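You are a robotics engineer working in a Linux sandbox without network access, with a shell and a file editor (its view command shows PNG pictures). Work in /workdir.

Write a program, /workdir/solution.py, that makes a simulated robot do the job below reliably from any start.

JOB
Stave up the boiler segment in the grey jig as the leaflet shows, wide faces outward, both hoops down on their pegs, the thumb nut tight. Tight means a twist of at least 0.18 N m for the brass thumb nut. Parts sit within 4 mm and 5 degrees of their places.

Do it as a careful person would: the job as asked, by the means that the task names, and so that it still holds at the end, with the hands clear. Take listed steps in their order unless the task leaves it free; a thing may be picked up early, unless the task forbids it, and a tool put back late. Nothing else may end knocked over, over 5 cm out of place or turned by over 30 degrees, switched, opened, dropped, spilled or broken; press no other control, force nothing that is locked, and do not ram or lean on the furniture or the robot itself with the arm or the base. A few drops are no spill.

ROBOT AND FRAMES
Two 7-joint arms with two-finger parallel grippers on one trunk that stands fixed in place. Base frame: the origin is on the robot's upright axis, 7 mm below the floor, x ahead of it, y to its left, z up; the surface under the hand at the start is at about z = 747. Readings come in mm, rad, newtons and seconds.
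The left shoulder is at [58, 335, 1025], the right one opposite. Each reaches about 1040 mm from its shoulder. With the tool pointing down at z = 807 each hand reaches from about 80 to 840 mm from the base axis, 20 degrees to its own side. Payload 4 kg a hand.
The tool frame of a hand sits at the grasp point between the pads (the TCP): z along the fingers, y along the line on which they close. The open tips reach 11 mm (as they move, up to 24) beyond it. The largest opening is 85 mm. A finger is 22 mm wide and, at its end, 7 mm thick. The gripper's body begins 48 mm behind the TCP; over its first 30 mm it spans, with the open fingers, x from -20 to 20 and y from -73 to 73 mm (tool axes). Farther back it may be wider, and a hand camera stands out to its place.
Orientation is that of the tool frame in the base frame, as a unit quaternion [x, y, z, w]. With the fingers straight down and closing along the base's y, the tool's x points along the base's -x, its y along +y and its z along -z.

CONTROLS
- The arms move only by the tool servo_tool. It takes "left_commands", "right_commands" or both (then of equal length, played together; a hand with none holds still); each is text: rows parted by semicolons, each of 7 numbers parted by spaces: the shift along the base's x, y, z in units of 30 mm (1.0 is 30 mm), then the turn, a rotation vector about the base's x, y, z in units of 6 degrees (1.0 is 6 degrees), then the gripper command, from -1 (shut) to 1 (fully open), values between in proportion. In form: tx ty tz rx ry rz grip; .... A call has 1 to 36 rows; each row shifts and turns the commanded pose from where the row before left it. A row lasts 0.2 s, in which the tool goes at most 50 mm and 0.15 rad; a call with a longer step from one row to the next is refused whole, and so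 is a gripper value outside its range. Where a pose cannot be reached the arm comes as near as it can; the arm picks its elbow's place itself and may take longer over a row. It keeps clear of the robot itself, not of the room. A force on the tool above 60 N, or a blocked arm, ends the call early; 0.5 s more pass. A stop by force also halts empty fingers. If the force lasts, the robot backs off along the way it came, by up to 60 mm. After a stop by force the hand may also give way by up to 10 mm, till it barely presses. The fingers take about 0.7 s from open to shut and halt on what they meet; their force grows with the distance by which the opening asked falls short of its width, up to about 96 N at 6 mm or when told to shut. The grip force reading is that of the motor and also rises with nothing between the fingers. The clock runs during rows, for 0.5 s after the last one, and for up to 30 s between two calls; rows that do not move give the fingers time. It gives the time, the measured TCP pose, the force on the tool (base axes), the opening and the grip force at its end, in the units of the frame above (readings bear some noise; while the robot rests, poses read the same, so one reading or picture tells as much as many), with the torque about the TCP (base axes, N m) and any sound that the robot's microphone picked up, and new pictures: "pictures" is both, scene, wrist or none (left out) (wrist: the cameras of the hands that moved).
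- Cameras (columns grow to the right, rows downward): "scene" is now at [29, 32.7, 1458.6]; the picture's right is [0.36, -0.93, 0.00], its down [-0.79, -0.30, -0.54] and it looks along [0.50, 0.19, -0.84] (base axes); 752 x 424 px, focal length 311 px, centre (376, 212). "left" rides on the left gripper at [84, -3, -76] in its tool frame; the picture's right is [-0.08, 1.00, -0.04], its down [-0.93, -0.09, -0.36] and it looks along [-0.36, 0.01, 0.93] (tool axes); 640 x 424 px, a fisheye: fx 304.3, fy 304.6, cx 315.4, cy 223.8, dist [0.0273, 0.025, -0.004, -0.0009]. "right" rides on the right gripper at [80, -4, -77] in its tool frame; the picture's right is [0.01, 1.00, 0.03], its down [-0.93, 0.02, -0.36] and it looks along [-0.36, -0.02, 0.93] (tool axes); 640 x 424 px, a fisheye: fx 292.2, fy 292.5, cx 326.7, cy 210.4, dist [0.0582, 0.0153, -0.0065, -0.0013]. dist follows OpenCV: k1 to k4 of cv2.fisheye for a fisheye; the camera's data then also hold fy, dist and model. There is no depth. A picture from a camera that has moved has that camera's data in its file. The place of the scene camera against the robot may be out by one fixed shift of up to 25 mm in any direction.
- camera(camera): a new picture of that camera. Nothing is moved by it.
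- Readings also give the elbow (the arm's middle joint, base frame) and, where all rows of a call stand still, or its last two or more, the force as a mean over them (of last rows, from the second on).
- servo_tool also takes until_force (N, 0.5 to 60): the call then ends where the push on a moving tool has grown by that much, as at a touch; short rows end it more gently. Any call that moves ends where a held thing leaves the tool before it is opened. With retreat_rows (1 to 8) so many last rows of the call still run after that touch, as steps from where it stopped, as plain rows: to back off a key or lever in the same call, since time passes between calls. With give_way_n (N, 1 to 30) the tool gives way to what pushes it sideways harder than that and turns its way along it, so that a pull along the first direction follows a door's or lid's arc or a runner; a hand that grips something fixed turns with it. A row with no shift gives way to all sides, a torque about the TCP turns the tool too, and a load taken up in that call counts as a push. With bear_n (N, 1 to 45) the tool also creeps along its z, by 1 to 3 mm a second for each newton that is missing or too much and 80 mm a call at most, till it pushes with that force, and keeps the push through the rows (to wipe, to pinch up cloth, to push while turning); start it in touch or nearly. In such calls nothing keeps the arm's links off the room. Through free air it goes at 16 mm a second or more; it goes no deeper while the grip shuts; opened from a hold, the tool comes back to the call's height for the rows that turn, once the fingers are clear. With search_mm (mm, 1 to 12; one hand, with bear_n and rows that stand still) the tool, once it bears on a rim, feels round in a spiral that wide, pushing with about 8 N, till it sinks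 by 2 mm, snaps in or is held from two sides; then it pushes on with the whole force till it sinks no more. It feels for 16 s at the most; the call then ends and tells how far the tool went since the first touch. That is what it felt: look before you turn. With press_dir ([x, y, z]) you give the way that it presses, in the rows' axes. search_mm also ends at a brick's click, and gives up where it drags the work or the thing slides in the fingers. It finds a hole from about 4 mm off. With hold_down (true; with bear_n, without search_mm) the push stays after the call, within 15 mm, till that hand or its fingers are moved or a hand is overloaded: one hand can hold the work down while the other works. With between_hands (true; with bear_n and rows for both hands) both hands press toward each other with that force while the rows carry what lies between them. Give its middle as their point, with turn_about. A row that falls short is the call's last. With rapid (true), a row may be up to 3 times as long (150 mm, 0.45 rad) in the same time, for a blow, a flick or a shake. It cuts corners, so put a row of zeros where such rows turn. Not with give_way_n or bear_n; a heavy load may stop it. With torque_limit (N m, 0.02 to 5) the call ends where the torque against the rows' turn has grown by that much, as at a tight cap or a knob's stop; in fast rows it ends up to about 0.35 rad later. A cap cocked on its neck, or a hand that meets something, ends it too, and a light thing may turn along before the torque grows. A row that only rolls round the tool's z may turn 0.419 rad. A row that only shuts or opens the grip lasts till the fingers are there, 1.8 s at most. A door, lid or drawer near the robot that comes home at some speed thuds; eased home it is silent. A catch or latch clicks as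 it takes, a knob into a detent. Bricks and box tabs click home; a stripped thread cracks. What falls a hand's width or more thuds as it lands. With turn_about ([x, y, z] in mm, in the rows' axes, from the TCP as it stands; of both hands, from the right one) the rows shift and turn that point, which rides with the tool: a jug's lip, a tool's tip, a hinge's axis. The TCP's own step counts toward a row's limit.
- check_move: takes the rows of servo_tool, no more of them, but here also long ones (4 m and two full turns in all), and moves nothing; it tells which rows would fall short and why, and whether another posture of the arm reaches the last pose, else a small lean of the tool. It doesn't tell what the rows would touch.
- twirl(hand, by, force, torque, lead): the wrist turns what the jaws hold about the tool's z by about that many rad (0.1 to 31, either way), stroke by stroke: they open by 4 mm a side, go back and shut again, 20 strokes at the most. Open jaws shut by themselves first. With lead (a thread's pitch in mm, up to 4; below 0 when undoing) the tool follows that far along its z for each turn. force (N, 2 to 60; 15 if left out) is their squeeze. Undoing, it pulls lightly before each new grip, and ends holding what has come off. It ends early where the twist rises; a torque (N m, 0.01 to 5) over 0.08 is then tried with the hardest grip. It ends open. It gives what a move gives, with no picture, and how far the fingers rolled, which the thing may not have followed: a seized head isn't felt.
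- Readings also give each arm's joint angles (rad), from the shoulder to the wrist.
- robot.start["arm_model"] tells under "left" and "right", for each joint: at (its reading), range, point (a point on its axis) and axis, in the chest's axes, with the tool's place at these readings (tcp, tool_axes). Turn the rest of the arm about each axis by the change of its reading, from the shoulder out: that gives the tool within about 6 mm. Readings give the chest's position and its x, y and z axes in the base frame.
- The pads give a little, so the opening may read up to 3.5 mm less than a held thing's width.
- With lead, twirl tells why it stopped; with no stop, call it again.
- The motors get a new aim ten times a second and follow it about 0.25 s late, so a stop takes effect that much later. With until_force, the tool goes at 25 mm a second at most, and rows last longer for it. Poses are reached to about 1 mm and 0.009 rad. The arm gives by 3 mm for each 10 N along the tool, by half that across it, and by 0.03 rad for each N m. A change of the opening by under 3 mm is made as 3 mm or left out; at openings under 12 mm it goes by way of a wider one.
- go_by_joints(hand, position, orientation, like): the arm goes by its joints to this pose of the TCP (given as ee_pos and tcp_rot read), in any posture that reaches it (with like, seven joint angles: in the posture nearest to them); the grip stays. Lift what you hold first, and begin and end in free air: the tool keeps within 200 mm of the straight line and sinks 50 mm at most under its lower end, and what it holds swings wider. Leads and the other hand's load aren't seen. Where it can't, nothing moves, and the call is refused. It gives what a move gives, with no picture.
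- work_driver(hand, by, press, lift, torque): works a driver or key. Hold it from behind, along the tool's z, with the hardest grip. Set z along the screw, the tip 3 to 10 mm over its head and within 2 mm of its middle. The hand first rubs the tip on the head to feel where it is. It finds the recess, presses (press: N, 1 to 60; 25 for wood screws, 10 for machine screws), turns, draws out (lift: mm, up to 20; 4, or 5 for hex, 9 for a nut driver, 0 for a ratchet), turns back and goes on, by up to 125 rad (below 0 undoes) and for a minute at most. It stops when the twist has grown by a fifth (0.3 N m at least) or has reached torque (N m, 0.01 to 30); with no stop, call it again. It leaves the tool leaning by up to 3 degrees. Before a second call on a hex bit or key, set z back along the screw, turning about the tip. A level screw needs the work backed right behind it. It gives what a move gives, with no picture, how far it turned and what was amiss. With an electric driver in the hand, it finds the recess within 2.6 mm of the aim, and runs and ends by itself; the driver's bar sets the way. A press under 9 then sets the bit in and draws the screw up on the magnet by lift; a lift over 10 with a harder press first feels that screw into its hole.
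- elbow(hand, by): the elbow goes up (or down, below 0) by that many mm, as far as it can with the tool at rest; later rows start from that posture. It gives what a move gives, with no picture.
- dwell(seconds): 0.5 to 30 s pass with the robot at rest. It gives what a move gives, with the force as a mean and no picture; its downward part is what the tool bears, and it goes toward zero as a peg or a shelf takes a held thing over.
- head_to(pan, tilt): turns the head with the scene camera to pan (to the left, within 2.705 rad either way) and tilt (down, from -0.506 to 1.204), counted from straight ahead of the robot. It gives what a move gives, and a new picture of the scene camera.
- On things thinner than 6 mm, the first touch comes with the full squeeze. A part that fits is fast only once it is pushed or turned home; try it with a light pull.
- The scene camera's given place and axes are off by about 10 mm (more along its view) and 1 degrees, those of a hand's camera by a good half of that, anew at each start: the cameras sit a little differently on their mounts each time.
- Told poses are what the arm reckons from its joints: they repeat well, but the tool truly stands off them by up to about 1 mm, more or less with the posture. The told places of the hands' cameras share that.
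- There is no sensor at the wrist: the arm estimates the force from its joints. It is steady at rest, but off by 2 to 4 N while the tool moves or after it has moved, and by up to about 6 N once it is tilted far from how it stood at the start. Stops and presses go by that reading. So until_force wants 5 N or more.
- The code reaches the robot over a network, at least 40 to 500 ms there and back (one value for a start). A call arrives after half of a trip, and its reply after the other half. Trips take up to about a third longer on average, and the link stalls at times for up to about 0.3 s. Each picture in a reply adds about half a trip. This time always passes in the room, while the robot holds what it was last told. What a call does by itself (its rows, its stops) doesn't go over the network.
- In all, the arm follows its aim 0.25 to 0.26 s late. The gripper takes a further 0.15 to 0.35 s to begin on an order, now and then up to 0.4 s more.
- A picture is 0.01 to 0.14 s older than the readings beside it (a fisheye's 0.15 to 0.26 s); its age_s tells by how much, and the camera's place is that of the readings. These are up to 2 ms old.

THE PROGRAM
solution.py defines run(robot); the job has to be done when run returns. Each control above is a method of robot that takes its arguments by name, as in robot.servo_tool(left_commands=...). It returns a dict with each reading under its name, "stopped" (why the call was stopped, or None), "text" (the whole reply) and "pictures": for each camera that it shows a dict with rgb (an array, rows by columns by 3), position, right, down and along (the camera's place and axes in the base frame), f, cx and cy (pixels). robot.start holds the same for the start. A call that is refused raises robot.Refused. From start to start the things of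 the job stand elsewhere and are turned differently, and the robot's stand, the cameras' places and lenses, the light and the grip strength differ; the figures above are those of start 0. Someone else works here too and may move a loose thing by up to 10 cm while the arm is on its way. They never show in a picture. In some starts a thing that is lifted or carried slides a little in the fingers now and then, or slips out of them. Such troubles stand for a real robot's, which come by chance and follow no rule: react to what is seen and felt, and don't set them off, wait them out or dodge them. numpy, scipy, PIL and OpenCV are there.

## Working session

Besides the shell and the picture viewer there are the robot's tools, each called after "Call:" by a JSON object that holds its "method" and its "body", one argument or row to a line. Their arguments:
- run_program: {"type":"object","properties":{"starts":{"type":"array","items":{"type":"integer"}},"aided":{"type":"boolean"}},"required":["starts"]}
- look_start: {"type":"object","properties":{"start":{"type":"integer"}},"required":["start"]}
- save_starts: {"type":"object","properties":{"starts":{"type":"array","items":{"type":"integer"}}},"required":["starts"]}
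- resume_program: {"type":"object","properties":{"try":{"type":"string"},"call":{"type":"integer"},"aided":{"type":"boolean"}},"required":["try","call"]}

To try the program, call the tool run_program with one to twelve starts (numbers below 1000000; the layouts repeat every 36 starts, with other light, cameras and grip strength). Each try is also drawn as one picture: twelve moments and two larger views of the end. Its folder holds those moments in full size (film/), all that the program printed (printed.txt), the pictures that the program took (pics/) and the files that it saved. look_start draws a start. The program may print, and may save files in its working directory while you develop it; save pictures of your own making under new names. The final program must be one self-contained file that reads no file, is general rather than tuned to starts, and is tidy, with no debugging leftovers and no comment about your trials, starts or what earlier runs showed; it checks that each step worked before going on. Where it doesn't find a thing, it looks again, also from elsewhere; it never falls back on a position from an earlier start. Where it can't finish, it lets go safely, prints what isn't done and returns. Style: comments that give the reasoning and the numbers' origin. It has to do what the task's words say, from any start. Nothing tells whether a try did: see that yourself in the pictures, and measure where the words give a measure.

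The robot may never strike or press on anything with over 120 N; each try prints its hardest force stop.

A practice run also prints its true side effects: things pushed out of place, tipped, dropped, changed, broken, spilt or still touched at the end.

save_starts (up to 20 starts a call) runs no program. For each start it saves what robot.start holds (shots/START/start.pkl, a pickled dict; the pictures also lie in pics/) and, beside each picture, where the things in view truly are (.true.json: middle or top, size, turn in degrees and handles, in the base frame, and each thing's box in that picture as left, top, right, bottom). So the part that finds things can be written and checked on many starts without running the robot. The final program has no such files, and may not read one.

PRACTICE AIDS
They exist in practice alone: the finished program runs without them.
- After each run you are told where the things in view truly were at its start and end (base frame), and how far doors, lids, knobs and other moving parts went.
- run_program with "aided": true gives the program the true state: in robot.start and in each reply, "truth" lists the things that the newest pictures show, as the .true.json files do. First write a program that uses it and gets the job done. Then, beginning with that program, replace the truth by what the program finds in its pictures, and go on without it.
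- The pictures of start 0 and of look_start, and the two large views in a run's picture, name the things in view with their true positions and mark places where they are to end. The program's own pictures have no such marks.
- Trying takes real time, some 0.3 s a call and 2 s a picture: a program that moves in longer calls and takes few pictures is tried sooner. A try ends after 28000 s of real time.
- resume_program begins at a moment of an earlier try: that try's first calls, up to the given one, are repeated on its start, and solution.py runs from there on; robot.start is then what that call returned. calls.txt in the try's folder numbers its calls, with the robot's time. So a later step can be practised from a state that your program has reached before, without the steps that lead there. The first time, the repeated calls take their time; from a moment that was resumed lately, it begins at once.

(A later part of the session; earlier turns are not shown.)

Call:
{"method": "run_program", "body": {
  "starts": [53,54,55,56,58,59,61,62,63,65,68,70],
  "aided": true
}}

```text
start 53: the program ran to its end; ended at 1058 s after 434 calls; force stops 0; side effects: none; picture: runs/030_start53/film.png
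truly, at the start (base frame, mm): bossed former middle [535.0, 275.0, 762.0], turned -37.0 degrees; bossed former middle [336.0, 28.0, 762.0], turned -155.0 degrees; long spacer sleeve middle [685.0, -41.0, 775.0], turned -30.0 degrees; bevelled stave middle [688.0, 268.0, 796.0], turned -133.0 degrees; bevelled stave middle [665.0, 243.0, 796.0], turned -133.0 degrees; bevelled stave middle [642.0, 218.0, 796.0], turned -133.0 degrees; bevelled stave middle [718.0, 240.0, 796.0], turned -133.0 degrees; bevelled stave middle [695.0, 215.0, 796.0], turned -133.0 degrees; bevelled stave middle [672.0, 191.0, 796.0], turned -133.0 degrees; bevelled stave middle [447.0, 6.0, 796.0], turned -133.0 degrees; bevelled stave middle [424.0, -19.0, 796.0], turned -133.0 degrees; bevelled stave middle [401.0, -44.0, 796.0], turned -133.0 degrees; bevelled stave middle [477.0, -22.0, 796.0], turned -133.0 degrees; bevelled stave middle [454.0, -47.0, 796.0], turned -133.0 degrees; bevelled stave middle [431.0, -72.0, 796.0], turned -133.0 degrees; clamping hoop middle [779.0, 130.0, 756.0], turned -132.0 degrees
truly, at the end (base frame, mm): bossed former middle [567.0, 92.0, 850.0], turned -123.0 degrees; bevelled stave middle [576.0, 131.0, 806.0], turned 167.0 degrees; bevelled stave middle [606.0, 104.0, 806.0], turned 107.0 degrees; bevelled stave middle [607.0, 83.0, 806.0], turned 77.0 degrees; bevelled stave middle [594.0, 121.0, 806.0], turned 137.0 degrees; bevelled stave middle [556.0, 130.0, 806.0], turned -164.0 degrees; bevelled stave middle [537.0, 119.0, 806.0], turned -133.0 degrees; bevelled stave middle [597.0, 64.0, 806.0], turned 48.0 degrees; bevelled stave middle [529.0, 79.0, 806.0], turned -72.0 degrees; bevelled stave middle [540.0, 61.0, 806.0], turned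 -42.0 degrees; bevelled stave middle [559.0, 52.0, 806.0], turned -12.0 degrees; bevelled stave middle [580.0, 53.0, 806.0], turned 18.0 degrees; bevelled stave middle [527.0, 101.0, 806.0], turned -103.0 degrees; clamping hoop middle [567.0, 92.0, 824.0], turned -133.0 degrees; clamping hoop middle [567.0, 92.0, 798.0], turned -43.0 degrees; brass thumb nut middle [567.0, 91.0, 871.0], turned -62.0 degrees

start 54: the program ran to its end; ended at 1187 s after 448 calls; force stops 0; side effects: none; picture: runs/030_start54/film.png
truly, at the start (base frame, mm): bossed former middle [577.0, 37.0, 753.0], turned -152.0 degrees; bossed former middle [363.0, -166.0, 753.0], turned 136.0 degrees; long spacer sleeve middle [614.0, -74.0, 767.0], turned -78.0 degrees; bevelled stave middle [698.0, 10.0, 790.0], turned -142.0 degrees; bevelled stave middle [670.0, -12.0, 790.0], turned -142.0 degrees; bevelled stave middle [642.0, -34.0, 790.0], turned -142.0 degrees; bevelled stave middle [725.0, -24.0, 790.0], turned -142.0 degrees; bevelled stave middle [697.0, -47.0, 790.0], turned -142.0 degrees; bevelled stave middle [669.0, -69.0, 790.0], turned -142.0 degrees; bevelled stave middle [419.0, -211.0, 790.0], turned -142.0 degrees; bevelled stave middle [391.0, -233.0, 790.0], turned -142.0 degrees; bevelled stave middle [363.0, -256.0, 790.0], turned -142.0 degrees; bevelled stave middle [446.0, -245.0, 790.0], turned -142.0 degrees; bevelled stave middle [418.0, -268.0, 790.0], turned -142.0 degrees; bevelled stave middle [390.0, -290.0, 790.0], turned -142.0 degrees; clamping hoop middle [766.0, -119.0, 747.0], turned -152.0 degrees
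truly, at the end (base frame, mm): bossed former middle [551.0, -148.0, 847.0], turned 110.0 degrees; bevelled stave middle [567.0, -108.0, 800.0], turned 159.0 degrees; bevelled stave middle [544.0, -105.0, 800.0], turned -171.0 degrees; bevelled stave middle [524.0, -114.0, 800.0], turned -141.0 degrees; bevelled stave middle [578.0, -182.0, 800.0], turned 38.0 degrees; bevelled stave middle [510.0, -132.0, 800.0], turned -112.0 degrees; bevelled stave middle [508.0, -154.0, 800.0], turned -82.0 degrees; bevelled stave middle [591.0, -164.0, 800.0], turned 68.0 degrees; bevelled stave middle [584.0, -121.0, 800.0], turned 129.0 degrees; bevelled stave middle [594.0, -141.0, 800.0], turned 99.0 degrees; bevelled stave middle [516.0, -175.0, 800.0], turned -52.0 degrees; bevelled stave middle [557.0, -191.0, 800.0], turned 9.0 degrees; bevelled stave middle [534.0, -188.0, 800.0], turned -22.0 degrees; clamping hoop middle [551.0, -149.0, 792.0], turned -51.0 degrees; clamping hoop middle [551.0, -148.0, 819.0], turned -141.0 degrees; brass thumb nut middle [550.0, -148.0, 869.0], turned -146.0 degrees

start 55: the program ran to its end; ended at 1013 s after 423 calls; force stops 0; side effects: none; picture: runs/030_start55/film.png
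truly, at the start (base frame, mm): bossed former middle [588.0, 167.0, 751.0], turned 166.0 degrees; bossed former middle [399.0, -49.0, 751.0], turned -126.0 degrees; long spacer sleeve middle [472.0, 128.0, 765.0], turned 108.0 degrees; bevelled stave middle [681.0, 142.0, 788.0], turned -131.0 degrees; bevelled stave middle [658.0, 115.0, 788.0], turned -131.0 degrees; bevelled stave middle [634.0, 88.0, 788.0], turned -131.0 degrees; bevelled stave middle [714.0, 112.0, 788.0], turned -131.0 degrees; bevelled stave middle [690.0, 85.0, 788.0], turned -131.0 degrees; bevelled stave middle [667.0, 58.0, 788.0], turned -131.0 degrees; bevelled stave middle [446.0, -125.0, 788.0], turned -131.0 degrees; bevelled stave middle [422.0, -152.0, 788.0], turned -131.0 degrees; bevelled stave middle [398.0, -179.0, 788.0], turned -131.0 degrees; bevelled stave middle [479.0, -154.0, 788.0], turned -131.0 degrees; bevelled stave middle [455.0, -181.0, 788.0], turned -131.0 degrees; bevelled stave middle [431.0, -208.0, 788.0], turned -131.0 degrees; clamping hoop middle [749.0, 18.0, 745.0], turned -133.0 degrees
truly, at the end (base frame, mm): bossed former middle [564.0, -40.0, 845.0], turned -95.0 degrees; bevelled stave middle [573.0, 2.0, 798.0], turned 169.0 degrees; bevelled stave middle [532.0, -11.0, 798.0], turned -132.0 degrees; bevelled stave middle [523.0, -54.0, 798.0], turned -70.0 degrees; bevelled stave middle [606.0, -49.0, 798.0], turned 76.0 degrees; bevelled stave middle [592.0, -7.0, 798.0], turned 139.0 degrees; bevelled stave middle [550.0, 1.0, 798.0], turned -161.0 degrees; bevelled stave middle [577.0, -82.0, 798.0], turned 18.0 degrees; bevelled stave middle [605.0, -26.0, 798.0], turned 109.0 degrees; bevelled stave middle [521.0, -31.0, 798.0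], turned -102.0 degrees; bevelled stave middle [535.0, -73.0, 798.0], turned -41.0 degrees; bevelled stave middle [596.0, -70.0, 798.0], turned 47.0 degrees; bevelled stave middle [555.0, -83.0, 798.0], turned -12.0 degrees; clamping hoop middle [564.0, -41.0, 790.0], turned -40.0 degrees; clamping hoop middle [564.0, -40.0, 817.0], turned -131.0 degrees; brass thumb nut middle [564.0, -40.0, 868.0], turned 150.0 degrees

start 56: the program ran to its end; ended at 1567 s after 562 calls; force stops 0; side effects: none; picture: runs/030_start56/film.png
truly, at the start (base frame, mm): bossed former middle [647.0, 371.0, 752.0], turned -114.0 degrees; bossed former middle [414.0, 163.0, 752.0], turned 26.0 degrees; long spacer sleeve middle [776.0, 314.0, 766.0], turned 60.0 degrees; bevelled stave middle [718.0, 316.0, 788.0], turned -133.0 degrees; bevelled stave middle [694.0, 290.0, 788.0], turned -133.0 degrees; bevelled stave middle [671.0, 265.0, 788.0], turned -133.0 degrees; bevelled stave middle [749.0, 287.0, 788.0], turned -133.0 degrees; bevelled stave middle [725.0, 261.0, 788.0], turned -133.0 degrees; bevelled stave middle [701.0, 236.0, 788.0], turned -133.0 degrees; bevelled stave middle [474.0, 57.0, 788.0], turned -133.0 degrees; bevelled stave middle [450.0, 32.0, 788.0], turned -133.0 degrees; bevelled stave middle [426.0, 6.0, 788.0], turned -133.0 degrees; bevelled stave middle [505.0, 28.0, 788.0], turned -133.0 degrees; bevelled stave middle [481.0, 3.0, 788.0], turned -133.0 degrees; bevelled stave middle [457.0, -23.0, 788.0], turned -133.0 degrees; clamping hoop middle [776.0, 205.0, 747.0], turned -129.0 degrees
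truly, at the end (base frame, mm): bossed former middle [595.0, 140.0, 843.0], turned 59.0 degrees; bevelled stave middle [623.0, 170.0, 798.0], turned 137.0 degrees; bevelled stave middle [565.0, 169.0, 798.0], turned -133.0 degrees; bevelled stave middle [604.0, 180.0, 798.0], turned 166.0 degrees; bevelled stave middle [635.0, 152.0, 798.0], turned 107.0 degrees; bevelled stave middle [567.0, 109.0, 798.0], turned -43.0 degrees; bevelled stave middle [626.0, 112.0, 798.0], turned 48.0 degrees; bevelled stave middle [636.0, 130.0, 798.0], turned 77.0 degrees; bevelled stave middle [555.0, 128.0, 798.0], turned -73.0 degrees; bevelled stave middle [554.0, 149.0, 798.0], turned -103.0 degrees; bevelled stave middle [608.0, 100.0, 798.0], turned 17.0 degrees; bevelled stave middle [586.0, 99.0, 798.0], turned -13.0 degrees; clamping hoop middle [595.0, 140.0, 816.0], turned -133.0 degrees; clamping hoop middle [595.0, 139.0, 789.0], turned 136.0 degrees; brass thumb nut middle [629.0, 37.0, 749.0], turned -140.0 degrees
Trying again, since the right arm does not get to where it is wanted.
Trying again, since the right arm does not get to where it is wanted.
Trying again, since the right arm does not get to where it is wanted.
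Trying again, since the right arm does not get to where it is wanted.
Trying again, since the right arm does not get to where it is wanted.
Trying again, since the right arm does not get to where it is wanted.
Trying again, since the right arm does not get to where it is wanted.
Trying again, since the right arm does not get to where it is wanted.
Trying again, since the right arm does not get to where it is wanted.
Trying again, since the right arm does not get to where it is wanted.
Trying again, since the right arm does not get to where it is wanted.
Stopped, since a thumb nut could not be brought to its place. Not done: the thumb nut.

start 58: the program ran to its end; ended at 1139 s after 444 calls; force stops 0; side effects: none; picture: runs/030_start58/film.png
truly, at the start (base frame, mm): bossed former middle [648.0, 328.0, 755.0], turned 112.0 degrees; bossed former middle [382.0, 18.0, 755.0], turned 75.0 degrees; long spacer sleeve middle [631.0, -41.0, 768.0], turned 148.0 degrees; bevelled stave middle [708.0, 290.0, 790.0], turned -131.0 degrees; bevelled stave middle [686.0, 265.0, 790.0], turned -131.0 degrees; bevelled stave middle [664.0, 240.0, 790.0], turned -131.0 degrees; bevelled stave middle [739.0, 263.0, 790.0], turned -131.0 degrees; bevelled stave middle [717.0, 238.0, 790.0], turned -131.0 degrees; bevelled stave middle [695.0, 213.0, 790.0], turned -131.0 degrees; bevelled stave middle [475.0, 21.0, 790.0], turned -131.0 degrees; bevelled stave middle [453.0, -4.0, 790.0], turned -131.0 degrees; bevelled stave middle [431.0, -30.0, 790.0], turned -131.0 degrees; bevelled stave middle [506.0, -6.0, 790.0], turned -131.0 degrees; bevelled stave middle [484.0, -31.0, 790.0], turned -131.0 degrees; bevelled stave middle [462.0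, -56.0, 790.0], turned -131.0 degrees; clamping hoop middle [793.0, 85.0, 750.0], turned -147.0 degrees
truly, at the end (base frame, mm): bossed former middle [593.0, 110.0, 843.0], turned 109.0 degrees; bevelled stave middle [580.0, 148.0, 799.0], turned -161.0 degrees; bevelled stave middle [562.0, 136.0, 799.0], turned -131.0 degrees; bevelled stave middle [632.0, 103.0, 799.0], turned 79.0 degrees; bevelled stave middle [602.0, 150.0, 799.0], turned 168.0 degrees; bevelled stave middle [631.0, 123.0, 799.0], turned 108.0 degrees; bevelled stave middle [620.0, 140.0, 799.0], turned 138.0 degrees; bevelled stave middle [606.0, 72.0, 799.0], turned 20.0 degrees; bevelled stave middle [555.0, 97.0, 799.0], turned -69.0 degrees; bevelled stave middle [567.0, 79.0, 799.0], turned -40.0 degrees; bevelled stave middle [553.0, 118.0, 799.0], turned -101.0 degrees; bevelled stave middle [623.0, 84.0, 799.0], turned 50.0 degrees; bevelled stave middle [586.0, 71.0, 799.0], turned -10.0 degrees; clamping hoop middle [593.0, 111.0, 817.0], turned -131.0 degrees; clamping hoop middle [592.0, 111.0, 791.0], turned 140.0 degrees; brass thumb nut middle [593.0, 110.0, 863.0], turned -155.0 degrees

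start 59: the program ran to its end; ended at 1427 s after 511 calls; force stops 0; side effects: none; picture: runs/030_start59/film.png
truly, at the start (base frame, mm): bossed former middle [625.0, 124.0, 746.0], turned 171.0 degrees; bossed former middle [320.0, -167.0, 746.0], turned -162.0 degrees; long spacer sleeve middle [425.0, -29.0, 760.0], turned -95.0 degrees; bevelled stave middle [732.0, 69.0, 783.0], turned -136.0 degrees; bevelled stave middle [706.0, 44.0, 783.0], turned -136.0 degrees; bevelled stave middle [680.0, 19.0, 783.0], turned -136.0 degrees; bevelled stave middle [762.0, 38.0, 783.0], turned -136.0 degrees; bevelled stave middle [736.0, 13.0, 783.0], turned -136.0 degrees; bevelled stave middle [711.0, -12.0, 783.0], turned -136.0 degrees; bevelled stave middle [475.0, -178.0, 783.0], turned -136.0 degrees; bevelled stave middle [450.0, -203.0, 783.0], turned -136.0 degrees; bevelled stave middle [424.0, -228.0, 783.0], turned -136.0 degrees; bevelled stave middle [506.0, -210.0, 783.0], turned -136.0 degrees; bevelled stave middle [480.0, -234.0, 783.0], turned -136.0 degrees; bevelled stave middle [454.0, -259.0, 783.0], turned -136.0 degrees; clamping hoop middle [791.0, -73.0, 740.0], turned -161.0 degrees
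truly, at the end (base frame, mm): bossed former middle [600.0, -102.0, 760.0], turned 166.0 degrees; bossed former middle [600.0, -102.0, 839.0], turned 174.0 degrees; long spacer sleeve middle [600.0, -102.0, 800.0], turned -64.0 degrees; bevelled stave middle [612.0, -61.0, 793.0], turned 164.0 degrees; bevelled stave middle [631.0, -72.0, 793.0], turned 134.0 degrees; bevelled stave middle [630.0, -133.0, 793.0], turned 44.0 degrees; bevelled stave middle [559.0, -90.0, 793.0], turned -106.0 degrees; bevelled stave middle [571.0, -71.0, 793.0], turned -135.0 degrees; bevelled stave middle [588.0, -143.0, 793.0], turned -16.0 degrees; bevelled stave middle [569.0, -132.0, 793.0], turned -46.0 degrees; bevelled stave middle [641.0, -114.0, 793.0], turned 74.0 degrees; bevelled stave middle [642.0, -91.0, 793.0], turned 104.0 degrees; bevelled stave middle [611.0, -144.0, 793.0], turned 14.0 degrees; bevelled stave middle [559.0, -112.0, 793.0], turned -76.0 degrees; clamping hoop middle [600.0, -102.0, 812.0], turned -136.0 degrees; clamping hoop middle [600.0, -102.0, 786.0], turned -46.0 degrees

start 61: the program ran to its end; ended at 999 s after 424 calls; force stops 0; side effects: none; picture: runs/030_start61/film.png
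truly, at the start (base frame, mm): bossed former middle [505.0, 52.0, 753.0], turned -161.0 degrees; bossed former middle [326.0, -86.0, 753.0], turned -139.0 degrees; long spacer sleeve middle [430.0, -51.0, 767.0], turned -68.0 degrees; bevelled stave middle [750.0, 166.0, 790.0], turned -136.0 degrees; bevelled stave middle [724.0, 141.0, 790.0], turned -136.0 degrees; bevelled stave middle [699.0, 116.0, 790.0], turned -136.0 degrees; bevelled stave middle [781.0, 135.0, 790.0], turned -136.0 degrees; bevelled stave middle [755.0, 110.0, 790.0], turned -136.0 degrees; bevelled stave middle [730.0, 85.0, 790.0], turned -136.0 degrees; bevelled stave middle [496.0, -83.0, 790.0], turned -136.0 degrees; bevelled stave middle [470.0, -108.0, 790.0], turned -136.0 degrees; bevelled stave middle [445.0, -133.0, 790.0], turned -136.0 degrees; bevelled stave middle [527.0, -115.0, 790.0], turned -136.0 degrees; bevelled stave middle [501.0, -140.0, 790.0], turned -136.0 degrees; bevelled stave middle [476.0, -165.0, 790.0], turned -136.0 degrees; clamping hoop middle [812.0, 57.0, 747.0], turned -140.0 degrees
truly, at the end (base frame, mm): bossed former middle [620.0, -6.0, 846.0], turned -128.0 degrees; bevelled stave middle [651.0, 24.0, 800.0], turned 135.0 degrees; bevelled stave middle [609.0, 36.0, 800.0], turned -166.0 degrees; bevelled stave middle [589.0, 24.0, 800.0], turned -136.0 degrees; bevelled stave middle [631.0, 35.0, 800.0], turned 164.0 degrees; bevelled stave middle [662.0, -18.0, 800.0], turned 75.0 degrees; bevelled stave middle [662.0, 5.0, 800.0], turned 104.0 degrees; bevelled stave middle [650.0, -38.0, 800.0], turned 45.0 degrees; bevelled stave middle [630.0, -48.0, 800.0], turned 14.0 degrees; bevelled stave middle [578.0, -18.0, 800.0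], turned -76.0 degrees; bevelled stave middle [589.0, -37.0, 800.0], turned -46.0 degrees; bevelled stave middle [578.0, 5.0, 800.0], turned -105.0 degrees; bevelled stave middle [609.0, -48.0, 800.0], turned -15.0 degrees; clamping hoop middle [620.0, -6.0, 819.0], turned -136.0 degrees; clamping hoop middle [620.0, -6.0, 791.0], turned 135.0 degrees; brass thumb nut middle [620.0, -6.0, 868.0], turned 104.0 degrees

start 62: the program ran to its end; ended at 1226 s after 449 calls; force stops 0; side effects: none; picture: runs/030_start62/film.png
truly, at the start (base frame, mm): bossed former middle [652.0, 380.0, 752.0], turned -48.0 degrees; bossed former middle [488.0, 167.0, 752.0], turned -156.0 degrees; long spacer sleeve middle [561.0, 310.0, 766.0], turned -48.0 degrees; bevelled stave middle [734.0, 312.0, 788.0], turned -129.0 degrees; bevelled stave middle [711.0, 284.0, 788.0], turned -129.0 degrees; bevelled stave middle [689.0, 256.0, 788.0], turned -129.0 degrees; bevelled stave middle [768.0, 284.0, 788.0], turned -129.0 degrees; bevelled stave middle [745.0, 257.0, 788.0], turned -129.0 degrees; bevelled stave middle [723.0, 229.0, 788.0], turned -129.0 degrees; bevelled stave middle [511.0, 34.0, 788.0], turned -129.0 degrees; bevelled stave middle [488.0, 6.0, 788.0], turned -129.0 degrees; bevelled stave middle [466.0, -21.0, 788.0], turned -129.0 degrees; bevelled stave middle [545.0, 7.0, 788.0], turned -129.0 degrees; bevelled stave middle [522.0, -21.0, 788.0], turned -129.0 degrees; bevelled stave middle [500.0, -49.0, 788.0], turned -129.0 degrees; clamping hoop middle [806.0, 186.0, 746.0], turned -157.0 degrees
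truly, at the end (base frame, mm): bossed former middle [625.0, 125.0, 845.0], turned -132.0 degrees; bevelled stave middle [631.0, 168.0, 798.0], turned 171.0 degrees; bevelled stave middle [665.0, 142.0, 798.0], turned 112.0 degrees; bevelled stave middle [592.0, 153.0, 798.0], turned -130.0 degrees; bevelled stave middle [667.0, 119.0, 798.0], turned 81.0 degrees; bevelled stave middle [610.0, 166.0, 798.0], turned -160.0 degrees; bevelled stave middle [651.0, 159.0, 798.0], turned 141.0 degrees; bevelled stave middle [658.0, 98.0, 798.0], turned 51.0 degrees; bevelled stave middle [582.0, 132.0, 798.0], turned -99.0 degrees; bevelled stave middle [598.0, 92.0, 798.0], turned -41.0 degrees; bevelled stave middle [619.0, 83.0, 798.0], turned -8.0 degrees; bevelled stave middle [641.0, 85.0, 798.0], turned 22.0 degrees; bevelled stave middle [584.0, 110.0, 798.0], turned -69.0 degrees; clamping hoop middle [625.0, 125.0, 817.0], turned -129.0 degrees; clamping hoop middle [625.0, 125.0, 789.0], turned 142.0 degrees; brass thumb nut middle [624.0, 125.0, 867.0], turned -67.0 degrees

start 63: the program ran to its end; ended at 1126 s after 428 calls; force stops 0; side effects: none; picture: runs/030_start63/film.png
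truly, at the start (base frame, mm): bossed former middle [549.0, 134.0, 750.0], turned 62.0 degrees; bossed former middle [386.0, 10.0, 750.0], turned -138.0 degrees; long spacer sleeve middle [656.0, 251.0, 763.0], turned 59.0 degrees; bevelled stave middle [716.0, 134.0, 785.0], turned -140.0 degrees; bevelled stave middle [690.0, 112.0, 785.0], turned -140.0 degrees; bevelled stave middle [664.0, 90.0, 785.0], turned -140.0 degrees; bevelled stave middle [743.0, 102.0, 785.0], turned -140.0 degrees; bevelled stave middle [717.0, 80.0, 785.0], turned -140.0 degrees; bevelled stave middle [691.0, 57.0, 785.0], turned -140.0 degrees; bevelled stave middle [444.0, -95.0, 785.0], turned -140.0 degrees; bevelled stave middle [418.0, -118.0, 785.0], turned -140.0 degrees; bevelled stave middle [391.0, -140.0, 785.0], turned -140.0 degrees; bevelled stave middle [471.0, -128.0, 785.0], turned -140.0 degrees; bevelled stave middle [445.0, -150.0, 785.0], turned -140.0 degrees; bevelled stave middle [419.0, -172.0, 785.0], turned -140.0 degrees; clamping hoop middle [780.0, 35.0, 744.0], turned -127.0 degrees
truly, at the end (base frame, mm): bossed former middle [574.0, -26.0, 840.0], turned -115.0 degrees; bevelled stave middle [606.0, 1.0, 795.0], turned 130.0 degrees; bevelled stave middle [588.0, 13.0, 795.0], turned 161.0 degrees; bevelled stave middle [547.0, 5.0, 795.0], turned -140.0 degrees; bevelled stave middle [613.0, -40.0, 795.0], turned 68.0 degrees; bevelled stave middle [566.0, 14.0, 795.0], turned -169.0 degrees; bevelled stave middle [615.0, -19.0, 795.0], turned 100.0 degrees; bevelled stave middle [582.0, -68.0, 795.0], turned 10.0 degrees; bevelled stave middle [560.0, -65.0, 795.0], turned -22.0 degrees; bevelled stave middle [542.0, -52.0, 795.0], turned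 -52.0 degrees; bevelled stave middle [533.0, -33.0, 795.0], turned -81.0 degrees; bevelled stave middle [601.0, -58.0, 795.0], turned 40.0 degrees; bevelled stave middle [535.0, -12.0, 795.0], turned -110.0 degrees; clamping hoop middle [574.0, -27.0, 787.0], turned -49.0 degrees; clamping hoop middle [574.0, -26.0, 813.0], turned -139.0 degrees; brass thumb nut middle [574.0, -27.0, 861.0], turned 1.0 degrees

start 65: the program ran to its end; ended at 1183 s after 444 calls; force stops 0; side effects: none; picture: runs/030_start65/film.png
truly, at the start (base frame, mm): bossed former middle [684.0, 346.0, 759.0], turned 122.0 degrees; bossed former middle [413.0, 65.0, 759.0], turned -177.0 degrees; long spacer sleeve middle [566.0, 278.0, 772.0], turned -35.0 degrees; bevelled stave middle [742.0, 301.0, 793.0], turned -131.0 degrees; bevelled stave middle [720.0, 276.0, 793.0], turned -131.0 degrees; bevelled stave middle [698.0, 250.0, 793.0], turned -131.0 degrees; bevelled stave middle [773.0, 274.0, 793.0], turned -131.0 degrees; bevelled stave middle [751.0, 248.0, 793.0], turned -131.0 degrees; bevelled stave middle [729.0, 223.0, 793.0], turned -131.0 degrees; bevelled stave middle [507.0, 34.0, 793.0], turned -131.0 degrees; bevelled stave middle [485.0, 9.0, 793.0], turned -131.0 degrees; bevelled stave middle [462.0, -17.0, 793.0], turned -131.0 degrees; bevelled stave middle [538.0, 7.0, 793.0], turned -131.0 degrees; bevelled stave middle [515.0, -19.0, 793.0], turned -131.0 degrees; bevelled stave middle [493.0, -44.0, 793.0], turned -131.0 degrees; clamping hoop middle [837.0, 201.0, 753.0], turned -149.0 degrees
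truly, at the end (base frame, mm): bossed former middle [626.0, 122.0, 846.0], turned -148.0 degrees; bevelled stave middle [652.0, 152.0, 802.0], turned 138.0 degrees; bevelled stave middle [634.0, 162.0, 802.0], turned 168.0 degrees; bevelled stave middle [595.0, 148.0, 802.0], turned -130.0 degrees; bevelled stave middle [665.0, 114.0, 802.0], turned 79.0 degrees; bevelled stave middle [664.0, 135.0, 802.0], turned 108.0 degrees; bevelled stave middle [612.0, 160.0, 802.0], turned -161.0 degrees; bevelled stave middle [656.0, 95.0, 802.0], turned 49.0 degrees; bevelled stave middle [639.0, 83.0, 802.0], turned 19.0 degrees; bevelled stave middle [618.0, 82.0, 802.0], turned -12.0 degrees; bevelled stave middle [585.0, 130.0, 802.0], turned -101.0 degrees; bevelled stave middle [587.0, 108.0, 802.0], turned -71.0 degrees; bevelled stave middle [599.0, 91.0, 802.0], turned -41.0 degrees; clamping hoop middle [625.0, 122.0, 821.0], turned -131.0 degrees; clamping hoop middle [625.0, 121.0, 794.0], turned 138.0 degrees; brass thumb nut middle [625.0, 122.0, 867.0], turned 110.0 degrees

start 68: the program ran to its end; ended at 1169 s after 454 calls; force stops 0; side effects: none; picture: runs/030_start68/film.png
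truly, at the start (base frame, mm): bossed former middle [640.0, 254.0, 751.0], turned -46.0 degrees; bossed former middle [329.0, 1.0, 751.0], turned 143.0 degrees; long spacer sleeve middle [668.0, -159.0, 764.0], turned -16.0 degrees; bevelled stave middle [726.0, 169.0, 786.0], turned -140.0 degrees; bevelled stave middle [699.0, 147.0, 786.0], turned -140.0 degrees; bevelled stave middle [673.0, 124.0, 786.0], turned -140.0 degrees; bevelled stave middle [753.0, 137.0, 786.0], turned -140.0 degrees; bevelled stave middle [726.0, 115.0, 786.0], turned -140.0 degrees; bevelled stave middle [700.0, 92.0, 786.0], turned -140.0 degrees; bevelled stave middle [454.0, -61.0, 786.0], turned -140.0 degrees; bevelled stave middle [428.0, -83.0, 786.0], turned -140.0 degrees; bevelled stave middle [401.0, -105.0, 786.0], turned -140.0 degrees; bevelled stave middle [481.0, -93.0, 786.0], turned -140.0 degrees; bevelled stave middle [455.0, -115.0, 786.0], turned -140.0 degrees; bevelled stave middle [428.0, -137.0, 786.0], turned -140.0 degrees; clamping hoop middle [816.0, 39.0, 745.0], turned -150.0 degrees
truly, at the end (base frame, mm): bossed former middle [583.0, 9.0, 841.0], turned 171.0 degrees; bevelled stave middle [615.0, 35.0, 796.0], turned 130.0 degrees; bevelled stave middle [598.0, 47.0, 796.0], turned 160.0 degrees; bevelled stave middle [557.0, 40.0, 796.0], turned -140.0 degrees; bevelled stave middle [622.0, -6.0, 796.0], turned 70.0 degrees; bevelled stave middle [576.0, 49.0, 796.0], turned -170.0 degrees; bevelled stave middle [624.0, 16.0, 796.0], turned 100.0 degrees; bevelled stave middle [611.0, -23.0, 796.0], turned 41.0 degrees; bevelled stave middle [592.0, -33.0, 796.0], turned 11.0 degrees; bevelled stave middle [571.0, -31.0, 796.0], turned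 -19.0 degrees; bevelled stave middle [545.0, 22.0, 796.0], turned -110.0 degrees; bevelled stave middle [543.0, 0.0, 796.0], turned -80.0 degrees; bevelled stave middle [553.0, -20.0, 796.0], turned -49.0 degrees; clamping hoop middle [584.0, 8.0, 815.0], turned -139.0 degrees; clamping hoop middle [583.0, 8.0, 788.0], turned -50.0 degrees; brass thumb nut middle [583.0, 8.0, 862.0], turned -20.0 degrees

start 70: the program ran to its end; ended at 1083 s after 455 calls; force stops 0; side effects: none; picture: runs/030_start70/film.png
truly, at the start (base frame, mm): bossed former middle [534.0, 159.0, 748.0], turned 123.0 degrees; bossed former middle [418.0, 62.0, 748.0], turned 121.0 degrees; long spacer sleeve middle [392.0, -32.0, 761.0], turned 58.0 degrees; bevelled stave middle [676.0, 141.0, 783.0], turned -136.0 degrees; bevelled stave middle [652.0, 117.0, 783.0], turned -136.0 degrees; bevelled stave middle [628.0, 93.0, 783.0], turned -136.0 degrees; bevelled stave middle [705.0, 111.0, 783.0], turned -136.0 degrees; bevelled stave middle [681.0, 87.0, 783.0], turned -136.0 degrees; bevelled stave middle [657.0, 63.0, 783.0], turned -136.0 degrees; bevelled stave middle [421.0, -108.0, 783.0], turned -136.0 degrees; bevelled stave middle [397.0, -131.0, 783.0], turned -136.0 degrees; bevelled stave middle [373.0, -155.0, 783.0], turned -136.0 degrees; bevelled stave middle [450.0, -137.0, 783.0], turned -136.0 degrees; bevelled stave middle [426.0, -161.0, 783.0], turned -136.0 degrees; bevelled stave middle [402.0, -185.0, 783.0], turned -136.0 degrees; clamping hoop middle [733.0, 23.0, 742.0], turned -128.0 degrees
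truly, at the end (base frame, mm): bossed former middle [547.0, -29.0, 837.0], turned 125.0 degrees; bossed former middle [546.0, -29.0, 761.0], turned 118.0 degrees; bevelled stave middle [557.0, 10.0, 792.0], turned 165.0 degrees; bevelled stave middle [517.0, 0.0, 792.0], turned -135.0 degrees; bevelled stave middle [536.0, 10.0, 792.0], turned -165.0 degrees; bevelled stave middle [586.0, -40.0, 792.0], turned 74.0 degrees; bevelled stave middle [586.0, -19.0, 792.0], turned 104.0 degrees; bevelled stave middle [576.0, 0.0, 792.0], turned 134.0 degrees; bevelled stave middle [556.0, -69.0, 792.0], turned 14.0 degrees; bevelled stave middle [507.0, -40.0, 792.0], turned -77.0 degrees; bevelled stave middle [517.0, -58.0, 792.0], turned -46.0 degrees; bevelled stave middle [507.0, -18.0, 792.0], turned -106.0 degrees; bevelled stave middle [575.0, -59.0, 792.0], turned 44.0 degrees; bevelled stave middle [535.0, -69.0, 792.0], turned -16.0 degrees; clamping hoop middle [546.0, -30.0, 785.0], turned -45.0 degrees; clamping hoop middle [546.0, -29.0, 810.0], turned -136.0 degrees
```

```bash
cd /workdir/dev && ./sm 030 56 all | tail -80
```

```text
== 030_start56 1566.9 s cpu 193.00 ring0.72 ring0.70 ring0.70
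#33 forme l30 c0.76 h0.5 low(-0.3,0.3,0.3) c0.83
#47 sleev l15 c0.84 h0.53 low(-0.3,-0.3,0.3) c0.77
#61 stave l16 c0.94 h t-0.6 low(0.2,0.5,0.8) c0.92
#80 stave l8 c0.91 h t-0.1 low(-0.3,0.4,0.6) c0.94
#99 stave l8 c0.92 h t-0.6 low(-0.2,0.2,0.7) c0.94
#118 stave l8 c0.89 h t-0.3 low(-0.2,0.4,0.8) c0.89
#137 stave l24 c0.98 h t-0.4 low(-0.1,0.1,0.6) c0.91
#156 stave l24 c0.91 h t-0.4 low(0.5,0.5,0.5) c0.94
#175 stave l24 c0.97 h t-0.3 low(0.8,0.5,0.9) c0.81
#195 stave l24 c1.0 h t0.4 low(0.8,0.3,0.2) c1.0
#214 stave l8 c0.85 h t0.1 low(0.3,0.4,0.4) c0.88
#233 stave l16 c0.85 h t0.1 low(0.5,0.5,0.8) c1.0
#252 stave l24 c1.0 h t0.4 low(0.4,-0,0.2) c1.0
#271 stave l0 c0.79 h t0.0 low(-0,0.1,0.5) c0.88
#297 forme l0 c0.72 h0.52 low(0.3,0.1,0.2) c0.79
#318 hoop l10 c0.67 h0.59 low(1.3,0.6,58.2) h0.57 z105 press(0.9,0.4) z49
#361 hoop l20 c0.75 h0.6(-0.1,0.6,-4.7,0.1,-2.5,-0.1) low(-0.6,0.3,30.5) h0.55 z106/1 press(1.4,0.6) z76/0
#404 thumb l30 RELAY(200,125,0) c0.74 (set_down SLIP)
  LOST thumb nut [116. 136. 40.]
  I thumb nut 0.61 > 0.55 [51.5 95. 7.2] z [0.0 -0. -1. ] 
#434 thumb r32 RELAY(-92,-137,16) c0.59
  LOST thumb nut [51. 94. 7.]
  I thumb nut 0.63 > 0.57 [51.5 95.2 8. ] z [0.0 0. -1. ] 
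#465 thumb r30 RELAY(-92,-137,16) c0.52
  LOST thumb nut [51. 95. 8.]
  I thumb nut 0.62 > 0.59 [51.3 95.3 7.5] z [0.0 -0. -1. ] 
#495 thumb r60 RELAY(-42,-137,16) STOP(#497 pick/travel the right forearm leant on something, up to 34 N stops so far: 1 stop) STOP(#500 pick/travel the right forearm leant on something, up to 20 N stops so far
  PRINT Trying again, since the right arm does not get to where it is wanted.
#502 thumb r60 RELAY(148,-143,16) STOP(#503 pick/travel the right forearm leant on something, up to 16 N stops so far: 3 stop) STOP(#506 pick/travel the right forearm leant on something, up to 19 N stops so far
  PRINT Trying again, since the right arm does not get to where it is wanted.
#508 thumb r60 RELAY(148,-143,16) STOP(#509 pick/travel the right forearm leant on something, up to 32 N stops so far: 5 stop) STOP(#512 pick/travel the right forearm leant on something, up to 16 N stops so far
  PRINT Trying again, since the right arm does not get to where it is wanted.
#514 thumb r60 RELAY(148,-143,16) STOP(#515 pick/travel the right forearm leant on something, up to 66 N hardest press of bas) STOP(#518 pick/travel the right forearm leant on something, up to 17 N hardest pres
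  PRINT Trying again, since the right arm does not get to where it is wanted.
#520 thumb r60 RELAY(148,-143,16) STOP(#521 pick/travel the right forearm leant on something, up to 65 N hardest press of bas) STOP(#524 pick/travel the right forearm leant on something, up to 18 N hardest pres
  PRINT Trying again, since the right arm does not get to where it is wanted.
#526 thumb r60 RELAY(148,-143,16) STOP(#527 pick/travel the right forearm leant on something, up to 22 N hardest press of bas) STOP(#530 pick/travel the right forearm leant on something, up to 20 N hardest pres
  PRINT Trying again, since the right arm does not get to where it is wanted.
#532 thumb r60 RELAY(148,-143,16) STOP(#533 pick/travel the right forearm leant on something, up to 66 N hardest press of bas) STOP(#536 pick/travel the right forearm leant on something, up to 66 N hardest pres
  PRINT Trying again, since the right arm does not get to where it is wanted.
#538 thumb r60 RELAY(148,-143,16) STOP(#539 pick/travel the right forearm leant on something, up to 25 N hardest press of bas) STOP(#542 pick/travel the right forearm leant on something, up to 67 N hardest pres
  PRINT Trying again, since the right arm does not get to where it is wanted.
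#544 thumb r60 RELAY(148,-143,16) STOP(#545 pick/travel the right forearm leant on something, up to 65 N hardest press of bas) STOP(#548 pick/travel the right forearm leant on something, up to 66 N hardest pres
  PRINT Trying again, since the right arm does not get to where it is wanted.
#550 thumb r60 RELAY(148,-143,16) STOP(#551 pick/travel the right forearm leant on something, up to 66 N hardest press of bas) STOP(#554 pick/travel the right forearm leant on something, up to 29 N hardest pres
  PRINT Trying again, since the right arm does not get to where it is wanted.
#556 thumb r60 RELAY(148,-143,16) STOP(#557 pick/travel the right forearm leant on something, up to 67 N hardest press of bas) STOP(#560 pick/travel the right forearm leant on something, up to 56 N hardest pres
  PRINT Trying again, since the right arm does not get to where it is wanted.
  PRINT Stopped, since a thumb nut could not be brought to its place. Not done: the thumb nut.
```

```bash
cd /workdir && wc -l src/*.py && grep -n "^def \|^class \|^    def " src/*.py
```

```text
   330 src/1_shapes.py
   308 src/2_vision.py
   180 src/3_arm.py
   266 src/4_bench.py
   225 src/5_find.py
   371 src/6_hand.py
   369 src/7_job.py
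    18 src/9_run.py
  2067 total
src/1_shapes.py:20:class Failed(Exception):
src/1_shapes.py:24:class Lost(Exception):
src/1_shapes.py:27:    def __init__(self, place):
src/1_shapes.py:36:def frame(axes=np.eye(3), origin=(0, 0, 0)):
src/1_shapes.py:42:def shift(vector):
src/1_shapes.py:46:def turn(vector, about=(0, 0, 0)):
src/1_shapes.py:52:def turn_between(start, end):
src/1_shapes.py:57:def inverse(pose):
src/1_shapes.py:61:def apply(pose, points):
src/1_shapes.py:65:def norm(vectors):
src/1_shapes.py:69:def unit(vectors):
src/1_shapes.py:73:def heading(degrees):
src/1_shapes.py:77:def bearing(vector):
src/1_shapes.py:81:def wrap(degrees):
src/1_shapes.py:85:def angle(a, b):
src/1_shapes.py:89:def swing(a, b):
src/1_shapes.py:98:def polygon(sides, apothem):
src/1_shapes.py:104:def rectangle(half_x, half_y):
src/1_shapes.py:108:class Solid:
src/1_shapes.py:111:    def __init__(self, bottom, top, outline, hole=0.0, at=(0, 0)):
src/1_shapes.py:123:    def _rims(self, factor):
src/1_shapes.py:138:    def _uprights(self, feet):
src/1_shapes.py:142:    def edges(self, eye):
src/1_shapes.py:151:    def hides(self, points, eye, skin):
src/1_shapes.py:167:    def distance(self, points):
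src/1_shapes.py:182:class Ridge(Solid):
src/1_shapes.py:185:    def edges(self, eye):
src/1_shapes.py:190:class Shape:
src/1_shapes.py:193:    def __init__(self, name, period, solids):
src/1_shapes.py:234:class Thing:
src/1_shapes.py:237:    def __init__(self, shape, pose, size):
src/1_shapes.py:241:    def at(self, pose):
src/1_shapes.py:244:    def world(self, points):
src/1_shapes.py:247:    def local(self, points):
src/1_shapes.py:251:    def origin(self):
src/1_shapes.py:255:    def axis(self):
src/1_shapes.py:259:    def stands(self):
src/1_shapes.py:263:    def middle(self):
src/1_shapes.py:267:    def hull(self):
src/1_shapes.py:271:    def end_for_end(self):
src/1_shapes.py:274:    def resting(self, attitude):
src/1_shapes.py:279:    def hides(self, points, eye, skin=0.15):
src/1_shapes.py:290:    def edges(self, eye, others=()):
src/1_shapes.py:299:    def distance(self, points):
src/1_shapes.py:308:def fingertip(opening):
src/1_shapes.py:313:def finger_balls(opening):
src/2_vision.py:12:def sample(image, pixels, how=cv2.INTER_LINEAR):
src/2_vision.py:17:class Offset:
src/2_vision.py:20:    def __init__(self):
src/2_vision.py:24:class View:
src/2_vision.py:27:    def __init__(self, picture, mount, tool, opening):
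src/2_vision.py:37:    def _clear_part(self, tool, opening):
src/2_vision.py:51:    def pose(self):
src/2_vision.py:55:    def eye(self):
src/2_vision.py:58:    def project(self, points):
src/2_vision.py:67:    def shows(self, points):
src/2_vision.py:70:    def edge_map(self, blur, known):
src/2_vision.py:88:    def nearest_edges(self, pixels, normals, reach):
src/2_vision.py:105:    def match(self, thing, others, reach):
src/2_vision.py:121:class Freedom:
src/2_vision.py:125:    def __init__(self, target, shifts, turns, basis=None, size=0.0):
src/2_vision.py:131:    def effect(self, thing, view, points, rates):
src/2_vision.py:143:    def move(self, step):
src/2_vision.py:153:def fit(things, views, freedoms, others=(), reaches=(4, 3, 2, 1.5)):
src/2_vision.py:175:def outlined(thing, views, others):
src/2_vision.py:188:def fitted_top(stave, views, others, leans=(0,)):
src/2_vision.py:197:def refined(thing, views, others):
src/2_vision.py:218:def bevel(stave, view):
src/2_vision.py:233:def drifts(views):
src/2_vision.py:238:class EdgeSpace:
src/2_vision.py:246:    def __init__(self, views, patch, half, cell, known=(), quorum=2):
src/2_vision.py:254:    def level(self, index):
src/2_vision.py:276:    def scores(self, thing, heights):
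src/2_vision.py:292:    def search(self, thing, poses, count, heights=(0,)):
src/3_arm.py:18:def pointing(yaw, lean=(0, 0, 0)):
src/3_arm.py:23:def yaw_and_lean(tool):
src/3_arm.py:28:def between(start, end, part):
src/3_arm.py:33:def ramp(value, begin, limit):
src/3_arm.py:39:class Link:
src/3_arm.py:42:    def __init__(self, robot):
src/3_arm.py:45:    def call(self, control, **arguments):
src/3_arm.py:54:class Arm:
src/3_arm.py:57:    def __init__(self, link, side):
src/3_arm.py:69:    def reading(self, name):
src/3_arm.py:73:    def tool(self):
src/3_arm.py:77:    def width(self):
src/3_arm.py:81:    def carried(self):
src/3_arm.py:84:    def posture(self, tools):
src/3_arm.py:98:    def strain(self, tools):
src/3_arm.py:106:    def commands(self, rows):
src/3_arm.py:110:    def follow(self, path, step=ROW_MM, rest=0, **options):
src/3_arm.py:138:    def unwind(self):
src/3_arm.py:144:    def check_load(self):
src/3_arm.py:151:    def _take_up_aim(self, text, poses):
src/3_arm.py:161:    def go(self, tool, step, **options):
src/3_arm.py:164:    def nudge(self, vector, step=ROW_MM, **options):
src/3_arm.py:167:    def carry(self, pose, step, **options):
src/3_arm.py:171:    def grip(self, opening):
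src/3_arm.py:175:    def view(self):
src/4_bench.py:1:class Bench:
src/4_bench.py:4:    def __init__(self, robot):
src/4_bench.py:13:    def size(self):
src/4_bench.py:17:    def top(self):
src/4_bench.py:22:    def level(self):
src/4_bench.py:25:    def all(self, shape):
src/4_bench.py:28:    def besides(self, thing):
src/4_bench.py:33:    def clearance(self, tools, balls, ignore=()):
src/4_bench.py:43:    def trespass(self, tools, opening):
src/4_bench.py:49:    def bulk(self, arm):
src/4_bench.py:57:    def route(self, arm, start, end):
src/4_bench.py:116:    def travel(self, arm, tool, opening=None):
src/4_bench.py:124:    def move(self, arm, tool, opening=None):
src/4_bench.py:137:    def rise_clear(self, arm, least=0):
src/4_bench.py:143:    def park(self, arm):
src/4_bench.py:149:    def viewpoint(self, target, distance, unlike):
src/4_bench.py:172:    def look_at(self, target, distance, unlike=()):
src/4_bench.py:180:    def aligned_view(self, arm):
src/4_bench.py:186:    def first_views(self):
src/4_bench.py:195:    def find_jig(self):
src/4_bench.py:210:    def face_jig(self):
src/4_bench.py:215:    def calibration_poses(self, arm):
src/4_bench.py:233:    def lock_on(self, view):
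src/4_bench.py:241:    def calibrate(self, views):
src/5_find.py:9:def tumbled(thing):
src/5_find.py:26:def nearest(views, thing, count):
src/5_find.py:31:class Eyes(Bench):
src/5_find.py:34:    def collides(self, thing, depth=3):
src/5_find.py:43:    def standing(self, shape, space, count):
src/5_find.py:60:    def survey(self):
src/5_find.py:96:    def review(self, stave, views):
src/5_find.py:102:    def confirm(self, thing, *views):
src/5_find.py:119:    def look_around(self, target, distance, count):
src/5_find.py:125:    def inspect(self, guess):
src/5_find.py:142:    def look_over(self, thing):
src/5_find.py:150:    def take_note(self, thing, seen):
src/5_find.py:154:    def upright_staves(self, views, place):
src/5_find.py:174:    def guesses_near(self, thing, place, heights, expected):
src/5_find.py:197:    def search_for(self, thing, place, goals):
src/5_find.py:218:    def locate(self, thing, goal):
src/6_hand.py:5:class Grip:
src/6_hand.py:11:    def __init__(self, tips, width, cost, shallow=False):
src/6_hand.py:16:    def moved(self, pose):
src/6_hand.py:20:def tilted_tips(x, floor, tilt):
src/6_hand.py:28:def round_grips(radius, floor, tilts, yaws=range(0, 360, 30)):
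src/6_hand.py:35:def face_grips(size, last=False):
src/6_hand.py:53:def edge_grips(size):
src/6_hand.py:62:def lug_grips(size, tilts=(0, 10, 20, 30, 40), yaws=(0, 180)):
src/6_hand.py:71:def wall_grips(size):
src/6_hand.py:78:def moving_grips(thing):
src/6_hand.py:94:def upright(pose):
src/6_hand.py:98:class Errand:
src/6_hand.py:103:    def __init__(self, grips, goals, rise, tolls=0):
src/6_hand.py:108:class Plan:
src/6_hand.py:111:    def __init__(self, cost=np.inf, arm=None, grip=None, goal=None):
src/6_hand.py:115:class Hands(Eyes):
src/6_hand.py:120:    def awkwardness(self, arm, tools, opening, rise, thing, pads):
src/6_hand.py:142:    def plan(self, thing, errand, pose=None):
src/6_hand.py:162:    def stops(self, thing, attitude):
src/6_hand.py:171:    def relay(self, thing, errand, attitude):
src/6_hand.py:180:    def pressing_poses(self, arm, point, rise, thing):
src/6_hand.py:194:    def roominess(self, thing, vector):
src/6_hand.py:201:    def shoves(self, thing):
src/6_hand.py:223:    def pick(self, thing, plan):
src/6_hand.py:254:    def reach_round(self, thing, errand):
src/6_hand.py:263:    def measure_load(self, arm):
src/6_hand.py:290:    def release(self, arm, spare, pose):
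src/6_hand.py:298:    def set_down(self, arm, goal):
src/6_hand.py:313:    def lay_aside(self, arm):
src/6_hand.py:326:    def stand_back(self):
src/6_hand.py:337:    def shove(self, thing):
src/6_hand.py:349:    def together(self, vector, **options):
src/6_hand.py:357:    def next_move(self, things, errand):
src/7_job.py:15:class Job(Hands):
src/7_job.py:18:    def in_jig(self, height, yaw=0):
src/7_job.py:21:    def seat(self, way):
src/7_job.py:24:    def loose(self, shape):
src/7_job.py:27:    def sits(self, thing, goals, slack=3, lean=4.5):
src/7_job.py:40:    def add(self, shape, errand, put, order=None, **limits):
src/7_job.py:75:    def attempt(self, thing, plan, rise, put):
src/7_job.py:95:    def check_seated(self, arm, thing, goal, felt, **limits):
src/7_job.py:102:    def lower(self, arm, goal, force=10):
src/7_job.py:107:    def feel_in(self, arm, force, width):
src/7_job.py:112:    def slide_on(self, arm, goal, rise):
src/7_job.py:128:    def add_to_post(self, shape, height, floor, tilts):
src/7_job.py:133:    def add_lower_former(self):
src/7_job.py:137:    def add_sleeve(self):
src/7_job.py:140:    def add_upper_former(self):
src/7_job.py:146:    def ring(self):
src/7_job.py:149:    def taken(self, seat):
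src/7_job.py:152:    def closes_gap(self, seat):
src/7_job.py:156:    def stave_errand(self, way):
src/7_job.py:160:    def put_stave(self, arm, seat, rise):
src/7_job.py:194:    def stave_order(self, ways):
src/7_job.py:210:    def straighten(self, stave, seat):
src/7_job.py:229:    def check_ring(self):
src/7_job.py:250:    def add_staves(self):
src/7_job.py:262:    def plan_pressing(self, hoop, goal, rise):
src/7_job.py:280:    def press_hoop(self, hoop, goal, force):
src/7_job.py:304:    def put_hoop(self, arm, goal, rise):
src/7_job.py:319:    def add_hoop(self, peg, yaw):
src/7_job.py:332:    def put_nut(self, arm, goal, rise):
src/7_job.py:340:    def screw_down(self, nut, errand):
src/7_job.py:359:    def add_nut(self):
src/9_run.py:1:def run(robot):
```

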